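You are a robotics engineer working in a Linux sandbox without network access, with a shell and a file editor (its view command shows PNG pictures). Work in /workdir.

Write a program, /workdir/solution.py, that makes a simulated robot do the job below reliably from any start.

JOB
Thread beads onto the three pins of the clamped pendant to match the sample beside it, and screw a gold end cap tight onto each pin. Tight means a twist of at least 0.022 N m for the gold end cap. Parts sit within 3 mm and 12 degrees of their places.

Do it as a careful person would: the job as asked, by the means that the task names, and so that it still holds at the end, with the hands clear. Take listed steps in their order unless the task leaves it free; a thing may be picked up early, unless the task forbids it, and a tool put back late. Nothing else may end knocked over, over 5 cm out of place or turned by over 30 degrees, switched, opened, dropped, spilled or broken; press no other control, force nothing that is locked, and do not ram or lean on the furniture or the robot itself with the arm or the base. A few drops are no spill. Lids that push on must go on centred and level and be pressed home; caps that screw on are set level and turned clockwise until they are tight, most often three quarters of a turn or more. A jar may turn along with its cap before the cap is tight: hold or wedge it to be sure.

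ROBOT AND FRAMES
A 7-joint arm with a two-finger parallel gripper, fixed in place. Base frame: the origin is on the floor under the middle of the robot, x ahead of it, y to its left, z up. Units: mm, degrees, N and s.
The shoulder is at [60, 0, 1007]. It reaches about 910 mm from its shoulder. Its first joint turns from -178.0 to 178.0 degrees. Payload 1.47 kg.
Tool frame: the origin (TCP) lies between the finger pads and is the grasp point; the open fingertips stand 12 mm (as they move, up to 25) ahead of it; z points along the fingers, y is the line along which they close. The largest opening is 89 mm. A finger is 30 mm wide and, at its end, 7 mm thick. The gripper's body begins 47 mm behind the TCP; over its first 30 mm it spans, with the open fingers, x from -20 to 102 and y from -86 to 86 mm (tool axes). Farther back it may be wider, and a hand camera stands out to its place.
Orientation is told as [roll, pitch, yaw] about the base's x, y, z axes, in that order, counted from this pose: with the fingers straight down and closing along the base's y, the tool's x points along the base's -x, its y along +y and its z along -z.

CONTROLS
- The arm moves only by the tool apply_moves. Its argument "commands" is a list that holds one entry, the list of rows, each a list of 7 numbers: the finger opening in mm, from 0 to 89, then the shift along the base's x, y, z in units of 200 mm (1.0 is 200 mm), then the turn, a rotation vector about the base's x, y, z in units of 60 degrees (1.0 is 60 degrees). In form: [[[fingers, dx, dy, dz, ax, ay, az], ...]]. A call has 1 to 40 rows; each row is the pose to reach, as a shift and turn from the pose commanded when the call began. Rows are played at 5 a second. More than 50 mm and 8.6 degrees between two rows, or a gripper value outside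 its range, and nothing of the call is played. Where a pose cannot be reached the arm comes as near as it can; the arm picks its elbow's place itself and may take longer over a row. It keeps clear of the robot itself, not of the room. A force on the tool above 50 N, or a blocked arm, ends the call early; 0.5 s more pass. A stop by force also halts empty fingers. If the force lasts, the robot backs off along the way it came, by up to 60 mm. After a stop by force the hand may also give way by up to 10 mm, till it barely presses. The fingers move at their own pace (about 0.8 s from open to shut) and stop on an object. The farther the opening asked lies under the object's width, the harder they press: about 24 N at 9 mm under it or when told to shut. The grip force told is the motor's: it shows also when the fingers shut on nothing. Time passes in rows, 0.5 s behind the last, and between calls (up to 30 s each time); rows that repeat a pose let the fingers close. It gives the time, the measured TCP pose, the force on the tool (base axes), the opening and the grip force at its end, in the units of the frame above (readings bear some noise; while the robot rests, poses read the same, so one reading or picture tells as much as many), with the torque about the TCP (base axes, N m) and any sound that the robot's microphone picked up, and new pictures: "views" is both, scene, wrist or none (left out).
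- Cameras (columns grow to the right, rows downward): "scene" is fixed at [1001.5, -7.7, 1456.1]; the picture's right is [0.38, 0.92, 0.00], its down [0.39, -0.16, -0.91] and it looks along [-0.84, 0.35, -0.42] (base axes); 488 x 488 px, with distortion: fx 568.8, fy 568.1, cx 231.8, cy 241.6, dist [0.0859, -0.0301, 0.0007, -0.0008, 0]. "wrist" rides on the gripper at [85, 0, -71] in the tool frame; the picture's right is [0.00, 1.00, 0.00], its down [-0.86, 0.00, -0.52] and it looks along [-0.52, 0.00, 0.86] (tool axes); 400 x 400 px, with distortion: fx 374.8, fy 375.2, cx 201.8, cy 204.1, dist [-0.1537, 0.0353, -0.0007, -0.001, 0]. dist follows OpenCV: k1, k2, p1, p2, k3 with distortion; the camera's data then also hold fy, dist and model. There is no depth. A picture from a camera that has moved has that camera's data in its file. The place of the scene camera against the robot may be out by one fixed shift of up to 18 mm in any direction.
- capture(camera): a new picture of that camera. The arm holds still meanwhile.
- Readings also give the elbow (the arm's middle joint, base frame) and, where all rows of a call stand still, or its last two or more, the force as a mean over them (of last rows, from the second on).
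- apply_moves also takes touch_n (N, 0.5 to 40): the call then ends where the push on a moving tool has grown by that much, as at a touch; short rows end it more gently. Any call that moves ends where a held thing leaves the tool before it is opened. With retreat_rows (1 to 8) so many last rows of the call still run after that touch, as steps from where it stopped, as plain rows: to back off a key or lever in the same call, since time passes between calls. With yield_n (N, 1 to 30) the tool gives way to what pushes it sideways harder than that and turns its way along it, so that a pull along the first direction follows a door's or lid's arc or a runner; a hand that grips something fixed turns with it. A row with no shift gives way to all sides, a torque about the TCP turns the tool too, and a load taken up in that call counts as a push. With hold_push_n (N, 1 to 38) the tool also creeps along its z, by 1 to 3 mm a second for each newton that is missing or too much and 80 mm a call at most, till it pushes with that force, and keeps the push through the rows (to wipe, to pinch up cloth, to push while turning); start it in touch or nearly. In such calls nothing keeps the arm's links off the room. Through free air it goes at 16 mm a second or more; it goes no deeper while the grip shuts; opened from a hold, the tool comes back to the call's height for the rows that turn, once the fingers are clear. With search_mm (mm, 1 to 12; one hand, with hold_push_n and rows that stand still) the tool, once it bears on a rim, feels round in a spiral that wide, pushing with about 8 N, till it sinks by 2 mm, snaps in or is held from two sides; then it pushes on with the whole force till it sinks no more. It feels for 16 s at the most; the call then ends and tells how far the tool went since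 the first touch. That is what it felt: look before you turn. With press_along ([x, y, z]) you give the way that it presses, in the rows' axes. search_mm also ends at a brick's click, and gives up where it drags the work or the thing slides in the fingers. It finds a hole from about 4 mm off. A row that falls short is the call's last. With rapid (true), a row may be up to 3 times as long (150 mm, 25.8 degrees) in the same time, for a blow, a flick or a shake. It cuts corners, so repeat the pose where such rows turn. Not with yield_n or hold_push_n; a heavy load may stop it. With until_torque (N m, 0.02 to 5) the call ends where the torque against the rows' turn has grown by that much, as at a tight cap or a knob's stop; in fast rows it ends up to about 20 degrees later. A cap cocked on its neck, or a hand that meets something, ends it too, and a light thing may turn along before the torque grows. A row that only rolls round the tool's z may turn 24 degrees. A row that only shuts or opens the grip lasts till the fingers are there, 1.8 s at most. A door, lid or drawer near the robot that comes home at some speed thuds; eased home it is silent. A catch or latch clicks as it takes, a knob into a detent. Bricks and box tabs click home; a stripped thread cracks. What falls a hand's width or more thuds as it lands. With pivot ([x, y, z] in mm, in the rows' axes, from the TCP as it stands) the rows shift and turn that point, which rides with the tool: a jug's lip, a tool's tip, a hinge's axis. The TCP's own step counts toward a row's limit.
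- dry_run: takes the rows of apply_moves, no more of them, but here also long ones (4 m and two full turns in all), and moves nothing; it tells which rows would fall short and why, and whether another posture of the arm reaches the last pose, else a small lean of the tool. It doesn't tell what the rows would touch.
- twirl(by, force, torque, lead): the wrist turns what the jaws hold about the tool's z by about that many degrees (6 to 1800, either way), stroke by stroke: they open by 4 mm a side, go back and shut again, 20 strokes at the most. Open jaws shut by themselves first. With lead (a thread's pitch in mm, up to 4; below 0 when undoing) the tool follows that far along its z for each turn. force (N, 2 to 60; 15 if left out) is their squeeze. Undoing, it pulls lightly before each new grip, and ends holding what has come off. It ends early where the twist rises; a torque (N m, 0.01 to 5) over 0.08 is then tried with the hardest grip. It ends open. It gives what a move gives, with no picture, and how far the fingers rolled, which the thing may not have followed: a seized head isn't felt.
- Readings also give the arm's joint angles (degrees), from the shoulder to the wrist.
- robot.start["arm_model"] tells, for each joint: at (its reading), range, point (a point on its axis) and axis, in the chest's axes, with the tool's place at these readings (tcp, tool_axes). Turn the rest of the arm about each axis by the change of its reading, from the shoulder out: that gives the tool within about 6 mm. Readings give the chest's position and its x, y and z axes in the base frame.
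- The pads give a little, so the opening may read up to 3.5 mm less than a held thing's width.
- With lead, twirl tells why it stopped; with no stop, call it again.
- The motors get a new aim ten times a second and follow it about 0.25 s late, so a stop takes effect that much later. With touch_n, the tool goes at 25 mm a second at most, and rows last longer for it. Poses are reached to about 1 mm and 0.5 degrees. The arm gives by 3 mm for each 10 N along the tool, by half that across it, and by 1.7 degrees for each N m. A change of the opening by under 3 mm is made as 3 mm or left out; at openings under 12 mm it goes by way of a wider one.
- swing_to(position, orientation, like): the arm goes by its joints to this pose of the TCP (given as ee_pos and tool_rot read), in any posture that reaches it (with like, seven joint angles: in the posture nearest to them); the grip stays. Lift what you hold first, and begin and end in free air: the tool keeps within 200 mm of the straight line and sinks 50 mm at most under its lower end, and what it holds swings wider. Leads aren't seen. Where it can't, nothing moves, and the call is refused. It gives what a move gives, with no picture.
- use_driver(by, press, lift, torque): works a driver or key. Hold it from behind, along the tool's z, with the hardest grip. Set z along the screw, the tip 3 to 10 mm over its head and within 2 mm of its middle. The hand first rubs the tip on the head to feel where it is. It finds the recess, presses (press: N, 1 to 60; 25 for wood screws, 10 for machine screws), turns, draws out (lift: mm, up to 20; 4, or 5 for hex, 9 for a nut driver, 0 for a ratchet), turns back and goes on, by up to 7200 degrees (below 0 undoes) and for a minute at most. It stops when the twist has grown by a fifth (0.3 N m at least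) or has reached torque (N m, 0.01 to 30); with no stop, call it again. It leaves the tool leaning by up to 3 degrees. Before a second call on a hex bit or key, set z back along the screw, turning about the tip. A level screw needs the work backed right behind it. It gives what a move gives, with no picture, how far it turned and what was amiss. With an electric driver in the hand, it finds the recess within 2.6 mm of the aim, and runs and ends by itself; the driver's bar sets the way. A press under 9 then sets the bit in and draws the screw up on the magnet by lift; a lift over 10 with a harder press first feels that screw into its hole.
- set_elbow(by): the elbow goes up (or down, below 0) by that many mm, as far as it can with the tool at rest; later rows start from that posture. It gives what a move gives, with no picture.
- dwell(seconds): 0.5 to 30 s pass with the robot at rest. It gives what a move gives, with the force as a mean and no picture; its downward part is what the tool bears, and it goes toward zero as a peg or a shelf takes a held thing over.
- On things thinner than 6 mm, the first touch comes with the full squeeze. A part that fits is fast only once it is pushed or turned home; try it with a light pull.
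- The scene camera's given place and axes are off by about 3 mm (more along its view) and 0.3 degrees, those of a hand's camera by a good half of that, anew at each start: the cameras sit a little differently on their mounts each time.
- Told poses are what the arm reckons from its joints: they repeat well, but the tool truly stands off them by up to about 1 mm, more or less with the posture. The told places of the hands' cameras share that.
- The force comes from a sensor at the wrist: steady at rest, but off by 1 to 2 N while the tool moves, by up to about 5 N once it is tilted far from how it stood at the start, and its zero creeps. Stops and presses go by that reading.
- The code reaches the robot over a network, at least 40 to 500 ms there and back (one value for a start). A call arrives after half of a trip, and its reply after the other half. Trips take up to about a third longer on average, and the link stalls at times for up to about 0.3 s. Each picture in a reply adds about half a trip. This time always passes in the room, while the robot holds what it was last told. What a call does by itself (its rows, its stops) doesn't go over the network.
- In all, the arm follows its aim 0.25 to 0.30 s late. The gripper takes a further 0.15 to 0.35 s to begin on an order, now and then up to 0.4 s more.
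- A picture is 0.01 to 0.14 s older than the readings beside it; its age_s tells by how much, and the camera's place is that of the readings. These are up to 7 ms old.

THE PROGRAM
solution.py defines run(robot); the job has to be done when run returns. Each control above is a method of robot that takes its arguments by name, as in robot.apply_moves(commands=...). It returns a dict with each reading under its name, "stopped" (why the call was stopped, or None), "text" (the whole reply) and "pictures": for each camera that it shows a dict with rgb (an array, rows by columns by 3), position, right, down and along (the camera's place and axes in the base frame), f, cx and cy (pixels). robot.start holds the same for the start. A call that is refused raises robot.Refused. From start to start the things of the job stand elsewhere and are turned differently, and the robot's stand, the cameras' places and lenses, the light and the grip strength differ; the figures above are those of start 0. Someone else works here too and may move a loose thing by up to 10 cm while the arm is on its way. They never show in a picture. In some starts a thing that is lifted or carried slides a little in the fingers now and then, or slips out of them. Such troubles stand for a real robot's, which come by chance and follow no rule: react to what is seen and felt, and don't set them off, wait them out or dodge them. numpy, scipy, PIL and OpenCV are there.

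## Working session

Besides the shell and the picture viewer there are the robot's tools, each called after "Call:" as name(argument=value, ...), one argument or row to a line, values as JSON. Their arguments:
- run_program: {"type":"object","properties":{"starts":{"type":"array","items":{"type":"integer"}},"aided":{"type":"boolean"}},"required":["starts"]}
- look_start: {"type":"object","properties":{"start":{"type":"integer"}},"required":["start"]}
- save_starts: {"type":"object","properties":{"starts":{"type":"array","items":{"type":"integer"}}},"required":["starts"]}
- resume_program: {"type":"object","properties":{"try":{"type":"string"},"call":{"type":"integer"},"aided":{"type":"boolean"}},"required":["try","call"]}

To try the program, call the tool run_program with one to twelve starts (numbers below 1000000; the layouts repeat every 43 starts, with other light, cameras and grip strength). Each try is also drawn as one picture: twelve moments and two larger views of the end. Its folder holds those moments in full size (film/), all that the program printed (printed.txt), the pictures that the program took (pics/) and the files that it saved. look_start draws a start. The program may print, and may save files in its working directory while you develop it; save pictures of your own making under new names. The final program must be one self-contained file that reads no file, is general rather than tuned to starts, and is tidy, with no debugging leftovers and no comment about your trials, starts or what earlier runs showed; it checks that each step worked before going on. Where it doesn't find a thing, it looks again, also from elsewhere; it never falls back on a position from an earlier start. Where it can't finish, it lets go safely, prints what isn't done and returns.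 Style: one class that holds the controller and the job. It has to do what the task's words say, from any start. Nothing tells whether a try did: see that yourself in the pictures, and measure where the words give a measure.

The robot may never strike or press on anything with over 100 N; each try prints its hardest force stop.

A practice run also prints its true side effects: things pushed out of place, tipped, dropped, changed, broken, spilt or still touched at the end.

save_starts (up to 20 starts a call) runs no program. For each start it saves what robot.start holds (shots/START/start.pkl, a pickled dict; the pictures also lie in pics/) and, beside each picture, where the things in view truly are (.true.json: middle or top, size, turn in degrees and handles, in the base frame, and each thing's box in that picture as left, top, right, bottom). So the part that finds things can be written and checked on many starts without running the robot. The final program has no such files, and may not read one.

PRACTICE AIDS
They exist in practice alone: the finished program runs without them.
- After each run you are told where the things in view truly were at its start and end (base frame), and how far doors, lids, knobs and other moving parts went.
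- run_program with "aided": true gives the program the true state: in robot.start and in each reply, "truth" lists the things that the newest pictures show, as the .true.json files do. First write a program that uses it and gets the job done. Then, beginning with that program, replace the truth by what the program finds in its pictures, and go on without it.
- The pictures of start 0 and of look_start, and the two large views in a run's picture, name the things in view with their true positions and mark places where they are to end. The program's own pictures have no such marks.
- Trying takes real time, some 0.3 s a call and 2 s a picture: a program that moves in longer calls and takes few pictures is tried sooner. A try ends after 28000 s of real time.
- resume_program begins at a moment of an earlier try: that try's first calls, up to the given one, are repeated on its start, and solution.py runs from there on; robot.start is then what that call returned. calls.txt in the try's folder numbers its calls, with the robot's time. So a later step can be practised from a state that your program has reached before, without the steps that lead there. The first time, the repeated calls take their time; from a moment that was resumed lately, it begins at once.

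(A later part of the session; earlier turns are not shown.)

View /workdir/view/m1.png

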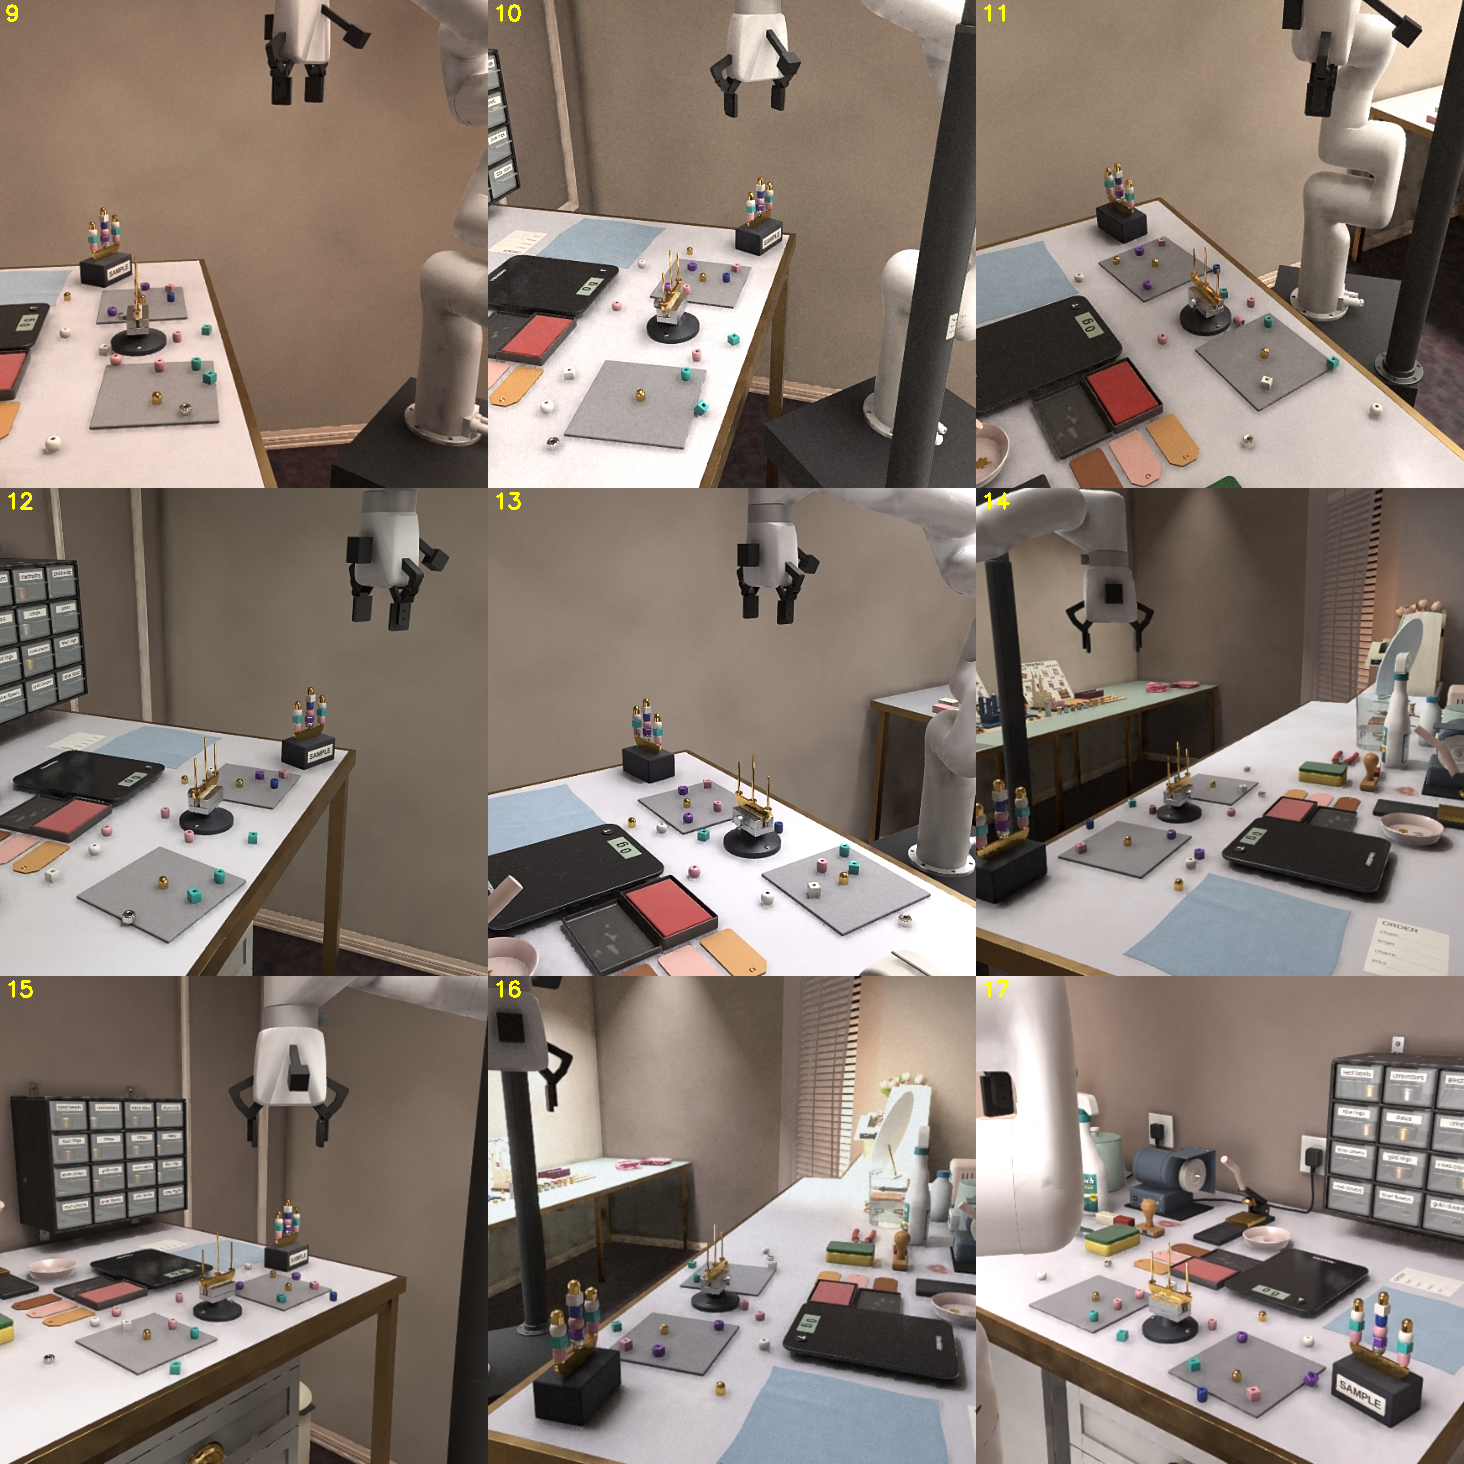

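View /workdir/view/m4.png

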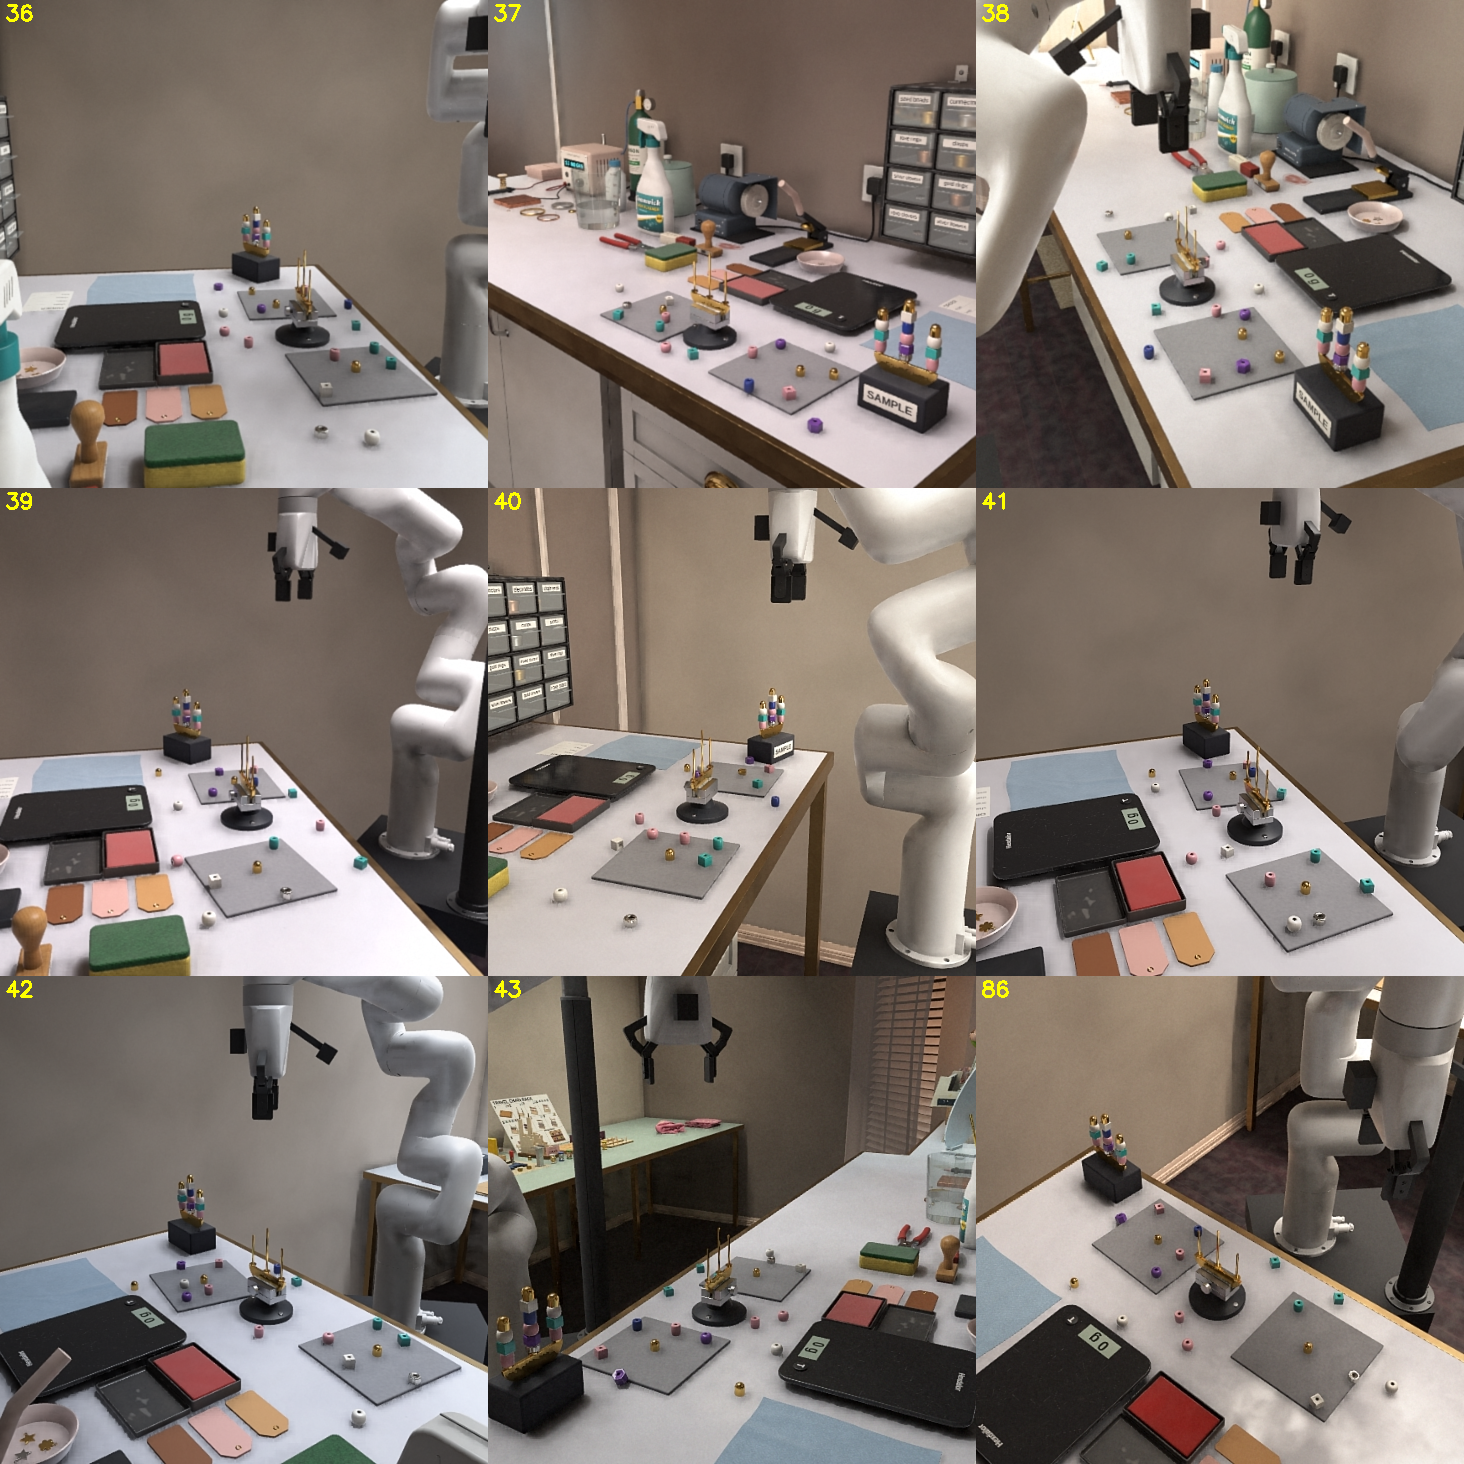

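```bash
cd /workdir; cat > dev/z.py <<'E'
import pickle, numpy as np, cv2, sys
def load(i): return pickle.load(open(f'shots/{i}/start.pkl','rb'))
def crop(i,cam,x0,y0,w,h,s=6):
    im=load(i)['pictures'][cam]['rgb'][:,:,::-1]
    return cv2.resize(im[y0:y0+h,x0:x0+w],None,fx=s,fy=s,interpolation=cv2.INTER_CUBIC)
a=[crop(17,'scene',365,310,80,110),crop(37,'scene',380,290,80,110),crop(0,'scene',55,310,80,110)]
b=[crop(17,'scene',155,265,80,110),crop(37,'scene',185,245,80,110),crop(7,'wrist',275,130,80,110)]
cv2.imwrite('view/m.png',np.vstack([np.hstack(a),np.hstack(b)]))
E
python3 dev/z.py
```

```text
(no output)
```

View /workdir/view/m.png

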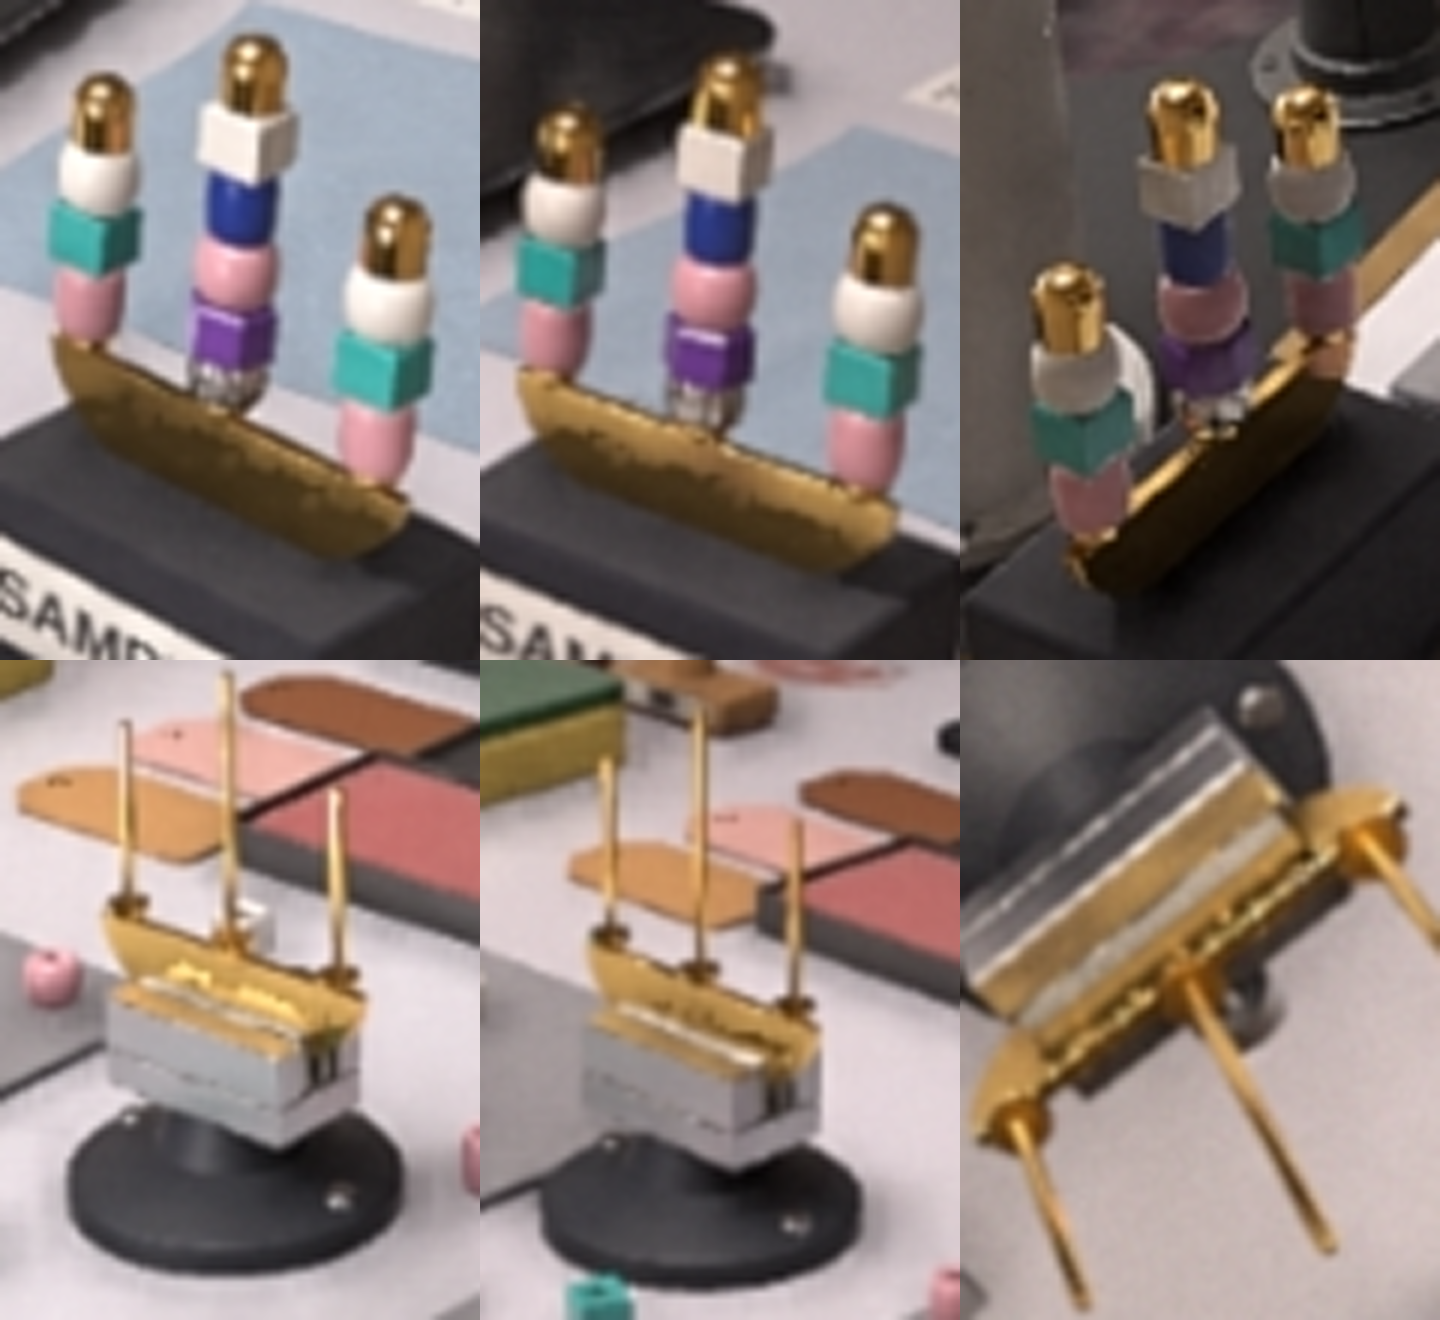

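```bash
cd /workdir; cat > dev/lib0.py <<'E'
import pickle, json, time
import numpy as np, cv2
from scipy.spatial.transform import Rotation as Rot
R0=np.diag([-1.,1.,-1.])
def rpy2R(rpy): return Rot.from_euler('xyz',rpy,degrees=True).as_matrix()@R0
def R2rpy(R): return Rot.from_matrix(R@R0).as_euler('xyz',degrees=True)
def ori(yaw,pitch=0,roll=0): return rpy2R([roll,pitch,yaw])
class B:
    def __init__(s,robot):
        s.r=robot; s.log=[]; s.take(robot.start); s.cp=s.p.copy(); s.cR=s.R.copy(); s.g=89.
    def take(s,d,tag=''):
        s.d=d; s.p=np.array(d['ee_pos'],float); s.R=rpy2R(d['tool_rot'])
        s.log.append((tag,d))
        print(tag,'|',d['text'].replace('\n','; ')[:900] if getattr(s,'verbose',False) else (d['clock'],d['ee_pos'],d['tool_rot'],d['contact_force'],d['wrist_torque'],d['gripper_width'],d['gripper_force'],d['stopped']))
        return d
    def go(s,p=None,R=None,g=None,step=40.,astep=8.,hold=0,tag='',**kw):
        p=s.cp if p is None else np.array(p,float); R=s.cR if R is None else R
        if g is not None: s.g=g
        while True:
            dp=p-s.cp; rv=Rot.from_matrix(R@s.cR.T).as_rotvec(degrees=True)
            n=int(max(1,np.ceil(np.linalg.norm(dp)/step),np.ceil(np.linalg.norm(rv)/astep)))
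            m=min(n,40-hold)
            rows=[[s.g,*(dp*k/n/200),*(rv*k/n/60)] for k in range(1,m+1)]
            rows+= [rows[-1]]*hold
            k2=dict(kw)
            if m<n: k2.pop('views',None)
            d=s.take(s.r.apply_moves(commands=[[[float(x) for x in r] for r in rows]],**k2),tag)
            if d['stopped']:
                s.cp=s.p.copy(); s.cR=s.R.copy(); return d
            s.cp=s.cp+dp*m/n; s.cR=Rot.from_rotvec(rv*m/n,degrees=True).as_matrix()@s.cR
            if m==n: return d
    def look(s,T,yaw,dist,pitch=0,tag='look',g=None):
        R=ori(yaw,pitch)
        cam=np.array([85,0,-71.]); al=np.array([-0.515,0,0.857])
        p=np.array(T,float)-R@(cam+al*dist)
        return s.go(p,R,g=g,hold=2,views='wrist',tag=tag)
    def save(s):
        pickle.dump(s.log,open('log.pkl','wb'))
E
cat > dev/e1.py <<'E'
def run(robot):
    b=B(robot)
    b.verbose=True
    print(json.dumps(robot.start.get('truth')))
    P=np.array([250,310,1050.])
    b.go([250,300,1266])
    for yaw in (0,45,90):
        d=b.look(P,yaw,300)
        print(json.dumps(d.get('truth')))
    b.verbose=False
    b.look(P,45,230)
    b.look(P,45,300,pitch=31)
    b.look([250,310,940],45,450,pitch=31)
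    S=np.array([426,42,1050.])
    b.go([330,150,1266],ori(39))
    b.look(S,39,300)
    b.look(S,39,230,pitch=-25)
    b.go([330,150,1266],ori(39))
    b.save()
E
cat dev/lib0.py dev/e1.py > solution.py
```

```text
(no output)
```

Call:
run_program(
  starts=[0],
  aided=true,
)

```text
start 0: the program ran to its end; ended at 24 s after 11 calls; force stops 0; side effects: none; picture: runs/005_start0/film.png
truly, at the start (base frame, mm): pink barrel bead middle [320.0, 232.0, 952.0], turned -29.0 degrees; teal cube bead middle [95.0, 334.0, 946.0], turned 38.0 degrees; white round bead middle [408.0, 348.0, 947.0], turned -165.0 degrees; silver ribbed bead middle [107.0, 467.0, 949.0], turned -78.0 degrees; purple hexagonal bead middle [412.0, 138.0, 949.0], turned 162.0 degrees; pink round bead middle [319.0, 397.0, 947.0], turned -4.0 degrees; blue barrel bead middle [288.0, 183.0, 952.0], turned -40.0 degrees; white cube bead middle [163.0, 501.0, 951.0], turned 158.0 degrees; pink barrel bead middle [327.0, 349.0, 947.0], turned -70.0 degrees; teal cube bead middle [176.0, 256.0, 946.0], turned 142.0 degrees; white round bead middle [61.0, 484.0, 947.0], turned 3.0 degrees; gold end cap middle [157.0, 419.0, 952.0], turned -45.0 degrees; gold end cap middle [480.0, 269.0, 947.0], turned 170.0 degrees; gold end cap middle [353.0, 195.0, 952.0], turned -49.0 degrees; sample pendant stand middle [426.0, 42.0, 1014.0], turned -51.0 degrees; pink cube bead middle [348.0, 124.0, 951.0], turned -29.0 degrees
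truly, at the end (base frame, mm): pink barrel bead middle [320.0, 232.0, 952.0], turned -29.0 degrees; teal cube bead middle [95.0, 334.0, 946.0], turned 38.0 degrees; white round bead middle [408.0, 348.0, 947.0], turned -165.0 degrees; silver ribbed bead middle [107.0, 467.0, 949.0], turned -78.0 degrees; purple hexagonal bead middle [412.0, 138.0, 949.0], turned 162.0 degrees; pink round bead middle [319.0, 397.0, 947.0], turned -4.0 degrees; blue barrel bead middle [288.0, 183.0, 952.0], turned -40.0 degrees; white cube bead middle [163.0, 501.0, 951.0], turned 158.0 degrees; pink barrel bead middle [327.0, 349.0, 947.0], turned -70.0 degrees; teal cube bead middle [176.0, 256.0, 946.0], turned 142.0 degrees; white round bead middle [61.0, 484.0, 947.0], turned 3.0 degrees; gold end cap middle [157.0, 419.0, 952.0], turned -45.0 degrees; gold end cap middle [480.0, 269.0, 947.0], turned 170.0 degrees; gold end cap middle [353.0, 195.0, 952.0], turned -49.0 degrees; pink cube bead middle [348.0, 124.0, 951.0], turned -29.0 degrees; flocked bead board middle [353.0, 195.0, 942.0], turned -49.0 degrees
le hexagonal bead", "centre": [412.0, 138.0, 949.0], "size": [16.0, 18.0, 12.0], "yaw": 162.0, "tilt": 25, "foot_top_z": [939.0, 959.0]}, {"name": "pink round bead", "centre": [319.0, 397.0, 947.0], "size": [15.0, 15.0, 14.0], "yaw": -4.0, "tilt": 0, "foot_top_z": [940.0, 953.0]}, {"name": "blue barrel bead", "centre": [288.0, 183.0, 952.0], "size": [14.0, 14.0, 15.0], "yaw": -40.0, "tilt": 0, "foot_top_z": [945.0, 960.0]}, {"name": "white cube bead", "centre": [163.0, 501.0, 951.0], "size": [18.0, 18.0, 13.0], "yaw": 158.0, "tilt": 0, "foot_top_z": [945.0, 958.0]}, {"name": "pink barrel bead", "centre": [327.0, 349.0, 947.0], "size": [14.0, 14.0, 15.0], "yaw": -70.0, "tilt":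 0, "foot_top_z": [940.0, 955.0]}, {"name": "teal cube bead", "centre": [176.0, 256.0, 946.0], "size": [18.0, 18.0, 13.0], "yaw": 142.0, "tilt": 0, "foot_top_z": [940.0, 953.0]}, {"name": "white round bead", "centre": [61.0, 484.0, 947.0], "size": [15.0, 15.0, 14.0], "yaw": 3.0, "tilt": 0, "foot_top_z": [940.0, 953.0]}, {"name": "gold end cap", "centre": [157.0, 419.0, 952.0], "size": [12.0, 12.0, 14.0], "yaw": -45.0, "tilt": 0, "foot_top_z": [945.0, 959.0]}, {"name": "gold end cap", "centre": [480.0, 269.0, 947.0], "size": [12.0, 12.0, 14.0], "yaw": 170.0, "tilt": 0, "foot_top_z": [940.0, 954.0]}, {"name": "gold end cap", "centre": [353.0, 195.0, 952.0], "size": [12.0, 12.0, 14.0], "yaw": -49.0, "tilt": 0, "foot_top_z": [945.0, 959.0]}, {"name": "purple round bead", "centre": [357.0, 265.0, 952.0], "size": [15.0, 15.0, 14.0], "yaw": -29.0, "tilt": 0, "foot_top_z": [945.0, 958.0]}, {"name": "flocked bead board", "centre": [353.0, 195.0, 942.0], "size": [150.0, 150.0, 5.0], "yaw": -49.0, "tilt": 0, "foot_top_z": [940.0, 945.0]}]
look | (10.7, [226.4, 286.6, 1175.9], [-0.1, 0.1, 45.2], [0.1, 0.0, 0.0], [0.01, 0.02, 0.0], 88.7, 0.1, None)
look | (14.2, [270.2, 329.6, 1236.2], [0.1, 27.1, 45.0], [0.1, 0.3, -0.7], [-0.06, 0.01, 0.01], 88.7, 0.0, None)
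look | (15.1, [268.5, 329.1, 1237.6], [-0.1, 27.1, 44.9], [0.0, 0.1, -0.1], [-0.03, 0.0, 0.0], 88.7, 0.0, None)
 | (17.7, [323.7, 142.9, 1217.8], [0.1, -3.7, 38.9], [-0.1, -0.1, 0.1], [0.01, -0.01, 0.0], 88.7, 0.0, None)
look | (19.8, [365.3, -8.4, 1188.0], [0.0, -3.6, 38.9], [0.1, 0.0, 0.0], [0.01, 0.02, 0.0], 88.7, 0.0, None)
look | (21.7, [354.1, -17.5, 1102.4], [0.1, -28.8, 39.0], [0.1, -0.1, 0.2], [0.02, 0.02, 0.0], 88.7, 0.0, None)
 | (23.6, [323.1, 142.5, 1218.9], [0.0, -3.8, 38.8], [0.3, 0.1, 0.3], [-0.01, 0.02, 0.0], 88.7, 0.1, None)
```

```bash
cd /workdir; ls -R runs/005_start0; cat runs/005_start0/calls.txt; cut -c1-900 runs/005_start0/printed.txt | grep -v '^\[{'; cat > dev/mont.py <<'E'
import sys, cv2, numpy as np, glob
# mont.py cols scale files...
cols=int(sys.argv[1]); sc=float(sys.argv[2]); ims=[]
for f in sys.argv[3:]:
    im=cv2.imread(f); im=cv2.resize(im,(int(400*sc),int(400*sc)),interpolation=cv2.INTER_CUBIC if sc>=1 else cv2.INTER_AREA)
    cv2.putText(im,f.split('/')[-1][:14],(5,15),0,0.5,(0,255,255),1); ims.append(im)
while len(ims)%cols: ims.append(ims[0]*0)
cv2.imwrite('/workdir/view/m.png',np.vstack([np.hstack(ims[k:k+cols]) for k in range(0,len(ims),cols)]))
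E
python3 dev/mont.py 3 1.2 runs/005_start0/pics/*wrist.png
```

```text
runs/005_start0:
calls.txt
film
film.png
log.pkl
pics
printed.txt
solution.py

runs/005_start0/film:
00_0s.png
01_0s.png
02_6s.png
03_6s.png
04_6s.png
05_14s.png
06_14s.png
07_20s.png
08_20s.png
09_20s.png
10_24s.png
11_24s.png

runs/005_start0/pics:
000_scene.json
000_scene.png
000_wrist.json
000_wrist.png
002_wrist.json
002_wrist.png
003_wrist.json
003_wrist.png
005_wrist.json
005_wrist.png
006_wrist.json
006_wrist.png
007_wrist.json
007_wrist.png
009_wrist.json
009_wrist.png
011_wrist.json
011_wrist.png
013_wrist.json
013_wrist.png
1 2.2 s apply_moves
2 3.6 s apply_moves
3 6.0 s apply_moves
4 8.3 s apply_moves
5 10.7 s apply_moves
6 14.2 s apply_moves
7 15.1 s apply_moves
8 17.7 s apply_moves
9 19.8 s apply_moves
10 21.7 s apply_moves
11 23.6 s apply_moves
 | (0.0, [319.1, 26.1, 1265.9], [-0.1, 0.1, 0.0], [0.0, 0.0, 0.0], [0.0, 0.0, 0.0], 88.7, 0.1, None)
 | clock: 2.2; ee_pos: [249.9, 299.7, 1267.1]; tool_rot: [-0.2, 0.0, -0.1]; contact_force: [0.1, -0.2, 0.4]; wrist_torque: [0.02, 0.01, -0.01]; gripper_width: 88.7; gripper_force: 0.0; joint angles: [90.9, -12.1, -25.7, 76.7, -5.8, 114.4, -116.6]; elbow: [83.1, -15.0, 1303.1]; joints allow a turn about the tool's z of: [300.0, -60.0]; chest position: [-0.2, -0.1, 1007.0]; chest axes: [[1.0, 0.0, 0.0], [0.0, 1.0, 0.0001], [0.0, -0.0001, 1.0]]
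look | clock: 3.6; ee_pos: [180.3, 309.3, 1236.4]; tool_rot: [-0.2, 0.0, 0.0]; contact_force: [0.0, -0.1, 0.0]; mean force: [-0.57, 0.16, -0.42]; wrist_torque: [0.01, -0.02, -0.01]; gripper_width: 88.7; gripper_force: 0.1; joint angles: [95.5, -20.0, -18.3, 89.9, -6.5, 109.1, -104.0]; elbow: [81.0, -50.9, 1299.1]; joints allow a turn about the tool's z of: [290.0, -110.0]; chest position: [-0.2, 0.0, 1007.0]; chest axes: [[1.0, 0.0, 0.0], [0.0, 1.0, 0.0], [0.0, 0.0, 1.0]]
look | clock: 6.0; ee_pos: [201.2, 261.0, 1236.3]; tool_rot: [0.2, 0.1, 45.0]; contact_force: [0.0, 0.0, -0.1]; mean force: [0.1, -0.18, -0.14]; wrist_torque: [0.0, 0.01, 0.0]; gripper_width: 88.7; gripper_force: 0.1; joint angles: [102.1, -28.9, -23.7, 94.8, -11.8, 111.5, -148.3]; elbow: [101.2, -93.1, 1287.0]; joints allow a turn about the tool's z of: [360.0, -70.0]; chest position: [-0.2, 0.0, 1007.0]; chest axes: [[1.0, 0.0, 0.0], [0.0, 1.0, 0.0], [0.0, 0.0, 1.0]]
look | clock: 8.3; ee_pos: [250.1, 240.3, 1236.3]; tool_rot: [0.1, -0.2, 90.0]; contact_force: [0.2, -0.1, 0.0]; mean force: [0.39, -0.26, 0.01]; wrist_torque: [0.01, 0.02, 0.0]; gripper_width: 88.7; gripper_force: 0.0; joint angles: [144.4, -47.7, -38.7, 90.4, -34.3, 124.7, -175.2]; elbow: [233.0, -83.0, 1234.0]; joints allow a turn about the tool's z of: [360.0, -20.0]; chest position: [-0.2, 0.0, 1007.0]; chest axes: [[1.0, 0.0, 0.0], [0.0, 1.0, 0.0], [0.0, 0.0, 1.0]]
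look | (10.7, [226.4, 286.6, 1175.9], [-0.1, 0.1, 45.2], [0.1, 0.0, 0.0], [0.01, 0.02, 0.0], 88.7, 0.1, None)
look | (14.2, [270.2, 329.6, 1236.2], [0.1, 27.1, 45.0], [0.1, 0.3, -0.7], [-0.06, 0.01, 0.01], 88.7, 0.0, None)
look | (15.1, [268.5, 329.1, 1237.6], [-0.1, 27.1, 44.9], [0.0, 0.1, -0.1], [-0.03, 0.0, 0.0], 88.7, 0.0, None)
 | (17.7, [323.7, 142.9, 1217.8], [0.1, -3.7, 38.9], [-0.1, -0.1, 0.1], [0.01, -0.01, 0.0], 88.7, 0.0, None)
look | (19.8, [365.3, -8.4, 1188.0], [0.0, -3.6, 38.9], [0.1, 0.0, 0.0], [0.01, 0.02, 0.0], 88.7, 0.0, None)
look | (21.7, [354.1, -17.5, 1102.4], [0.1, -28.8, 39.0], [0.1, -0.1, 0.2], [0.02, 0.02, 0.0], 88.7, 0.0, None)
 | (23.6, [323.1, 142.5, 1218.9], [0.0, -3.8, 38.8], [0.3, 0.1, 0.3], [-0.01, 0.02, 0.0], 88.7, 0.1, None)
```

View /workdir/view/m.png

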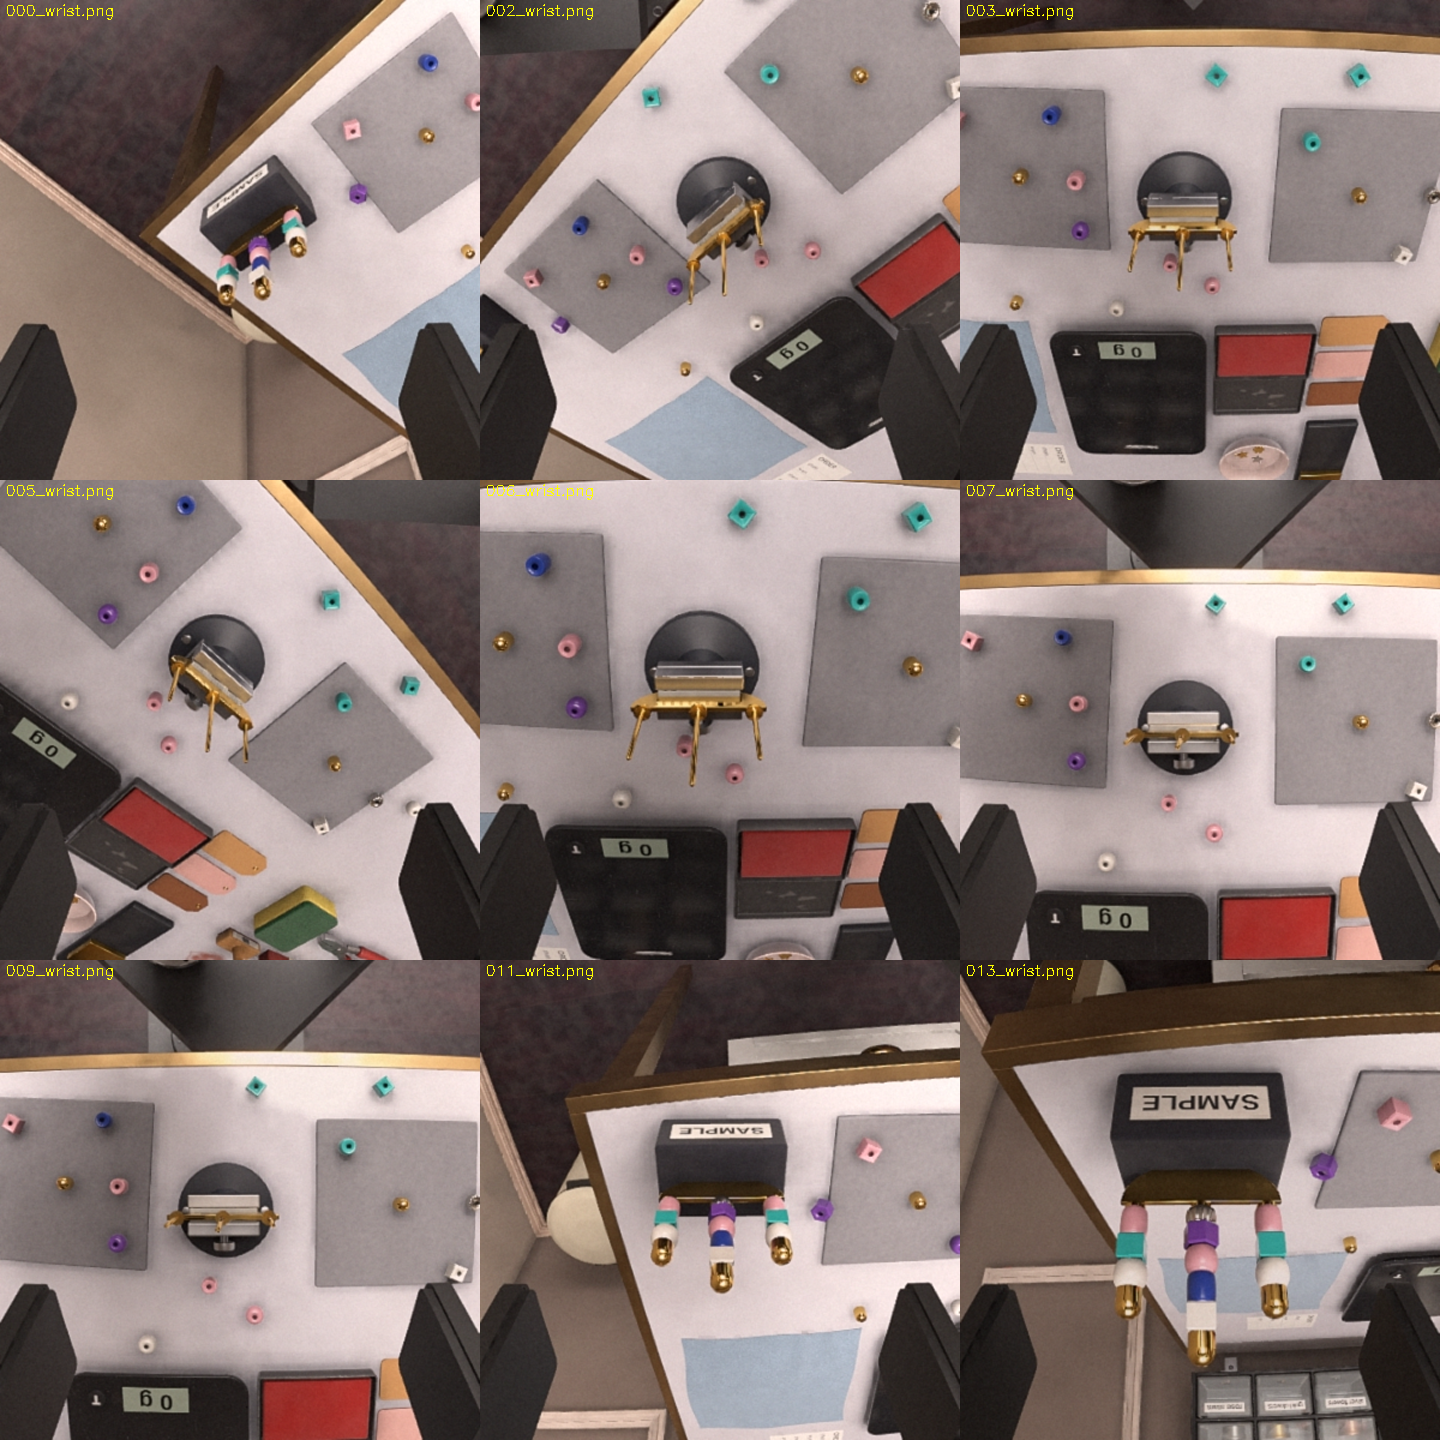

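View /workdir/runs/005_start0/film.png

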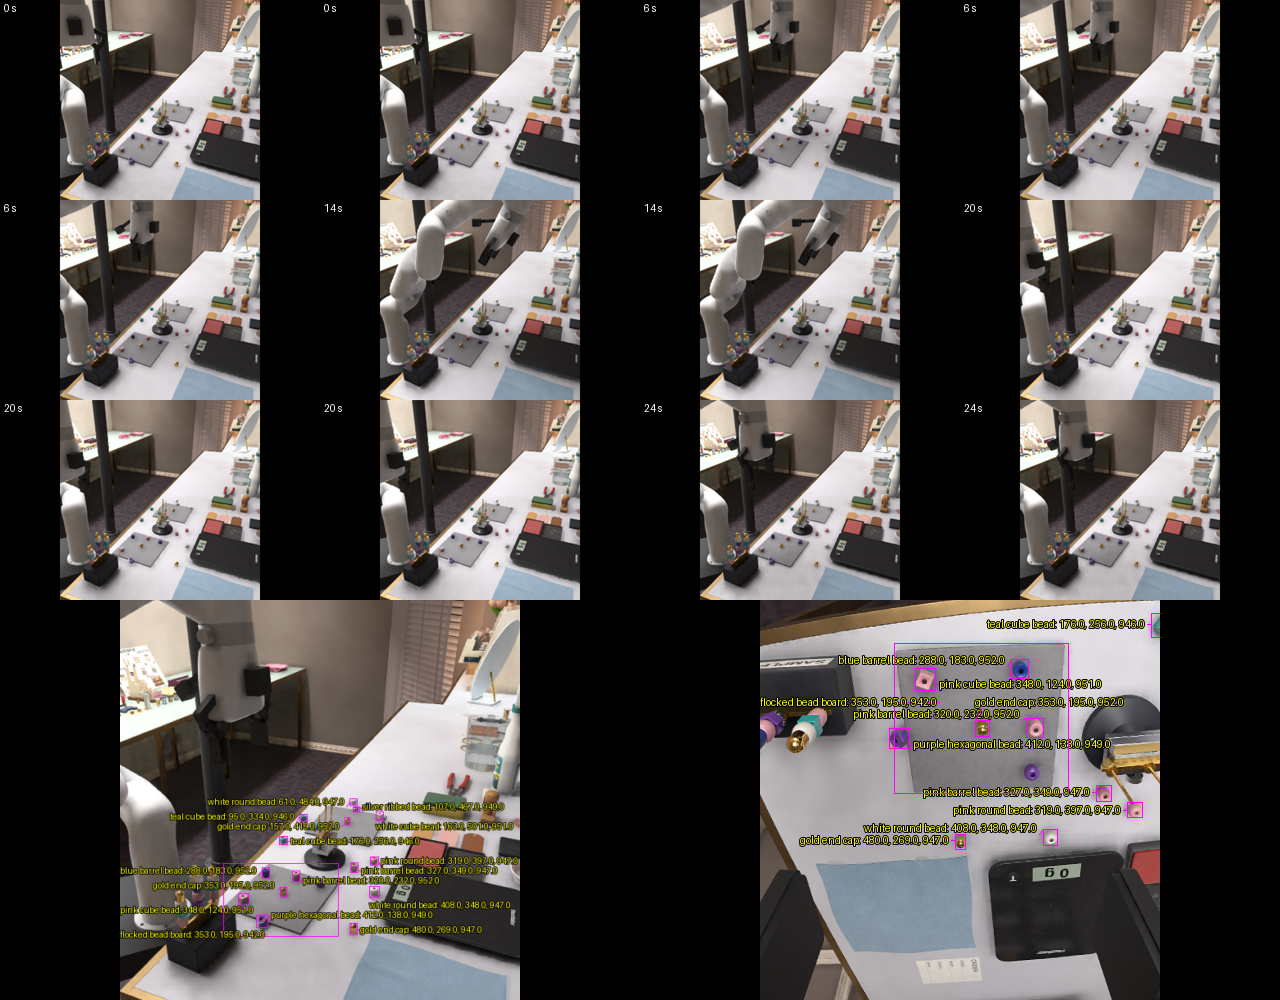

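```bash
cd /workdir; cat > dev/cam.py <<'E'
import numpy as np, cv2, json, pickle
class Cam:
    def __init__(s,p):
        s.o=np.array(p['position'],float); s.M=np.array([p['right'],p['down'],p['along']],float)
        s.K=np.array([[p['f'],0,p['cx']],[0,p.get('fy',p['f']),p['cy']],[0,0,1.]]); s.dist=np.array(p.get('dist',np.zeros(5)),float); s.rgb=p.get('rgb')
    def proj(s,P):
        q=(np.asarray(P,float)-s.o)@s.M.T; x=q[...,0]/q[...,2]; y=q[...,1]/q[...,2]; r=x*x+y*y
        k1,k2,p1,p2,k3=s.dist; g=1+r*(k1+r*(k2+r*k3))
        return np.stack([s.K[0,0]*(x*g+2*p1*x*y+p2*(r+2*x*x))+s.K[0,2], s.K[1,1]*(y*g+p1*(r+2*y*y)+2*p2*x*y)+s.K[1,2]],-1)
    def ray(s,uv):
        uv=np.asarray(uv,float); n=cv2.undistortPointsIter(uv.reshape(-1,1,2),s.K,s.dist,None,None,(3,20,1e-9)).reshape(-1,2)
        d=np.c_[n,np.ones(len(n))]@s.M; d/=np.linalg.norm(d,axis=1)[:,None]
        return d.reshape(uv.shape[:-1]+(3,))
    def onz(s,uv,z):
        d=s.ray(uv); return s.o+d*((z-s.o[2])/d[...,2])[...,None]
def loadpic(f):
    p=json.load(open(f.replace('.png','.json'))); p['rgb']=cv2.imread(f)[:,:,::-1].copy(); return Cam(p)
def tri(obs):
    A=np.zeros((3,3)); b=np.zeros(3)
    for c,uv in obs:
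        d=c.ray(uv); Q=np.eye(3)-np.outer(d,d); A+=Q; b+=Q@c.o
    P=np.linalg.solve(A,b)
    return P,[np.round(c.proj(P)-uv,1) for c,uv in obs]
E
cat > dev/t1.py <<'E'
import sys; sys.path.insert(0,'dev')
from cam import *
C={k:loadpic(f'runs/005_start0/pics/{k:03d}_wrist.png') for k in (2,3,5,6,7,11,13)}
def m(x,y): return np.array([(x%480)/1.2,(y%480)/1.2])
print('mid',tri([(C[2],m(724,294)),(C[3],m(1179,289)),(C[5],m(208,751)),(C[6],m(692,785))]))
print('L',tri([(C[2],m(690,303)),(C[3],m(1131,270)),(C[5],m(170,699)),(C[6],m(629,757))]))
print('R',tri([(C[2],m(762,247)),(C[3],m(1231,272)),(C[5],m(247,760)),(C[6],m(759,760))]))
print('seat',tri([(C[2],m(724,243)),(C[3],m(1183,238)),(C[5],m(214,698)),(C[6],m(697,714))]))
print('blue',tri([(C[2],m(581,227)),(C[3],m(1051,117)),(C[5],m(185,506)),(C[6],m(538,565))]))
for a in ((1139,730),(1233,730),(1186,681),(1186,773)): print(C[7].onz(m(*a),948))
E
python3 dev/t1.py
```

```text
mid (array([ 268.26860784,  312.03255169, 1080.70973459]), [array([0.5, 1.3]), array([0.5, 0.7]), array([ 0.6, -1.2]), array([ 0.2, -1.1])])
L (array([ 292.50114647,  288.27069243, 1058.55362769]), [array([0.6, 0.5]), array([-0.5,  0.3]), array([ 0.8, -0.6]), array([ 0.2, -0.2])])
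R (array([ 245.00818842,  335.94301735, 1059.72590141]), [array([-0.3,  0.2]), array([-0.2, -0.4]), array([-0.7,  0.9]), array([ 0.6, -0.8])])
seat (array([ 268.57475135,  311.61179826, 1015.03165013]), [array([-0.1, -0. ]), array([-0.6, -0.6]), array([-0.2,  0.4]), array([0.6, 0.4])])
blue (array([288.24325115, 182.88619512, 956.49667267]), [array([0.7, 1. ]), array([ 0.4, -0.2]), array([ 0.9, -1.4]), array([0. , 0.5])])
[299.08108346 284.14366435 948.        ]
[241.02150369 342.17955051 948.        ]
[239.87302619 283.18253543 948.        ]
[296.89100236 339.91774737 948.        ]
```

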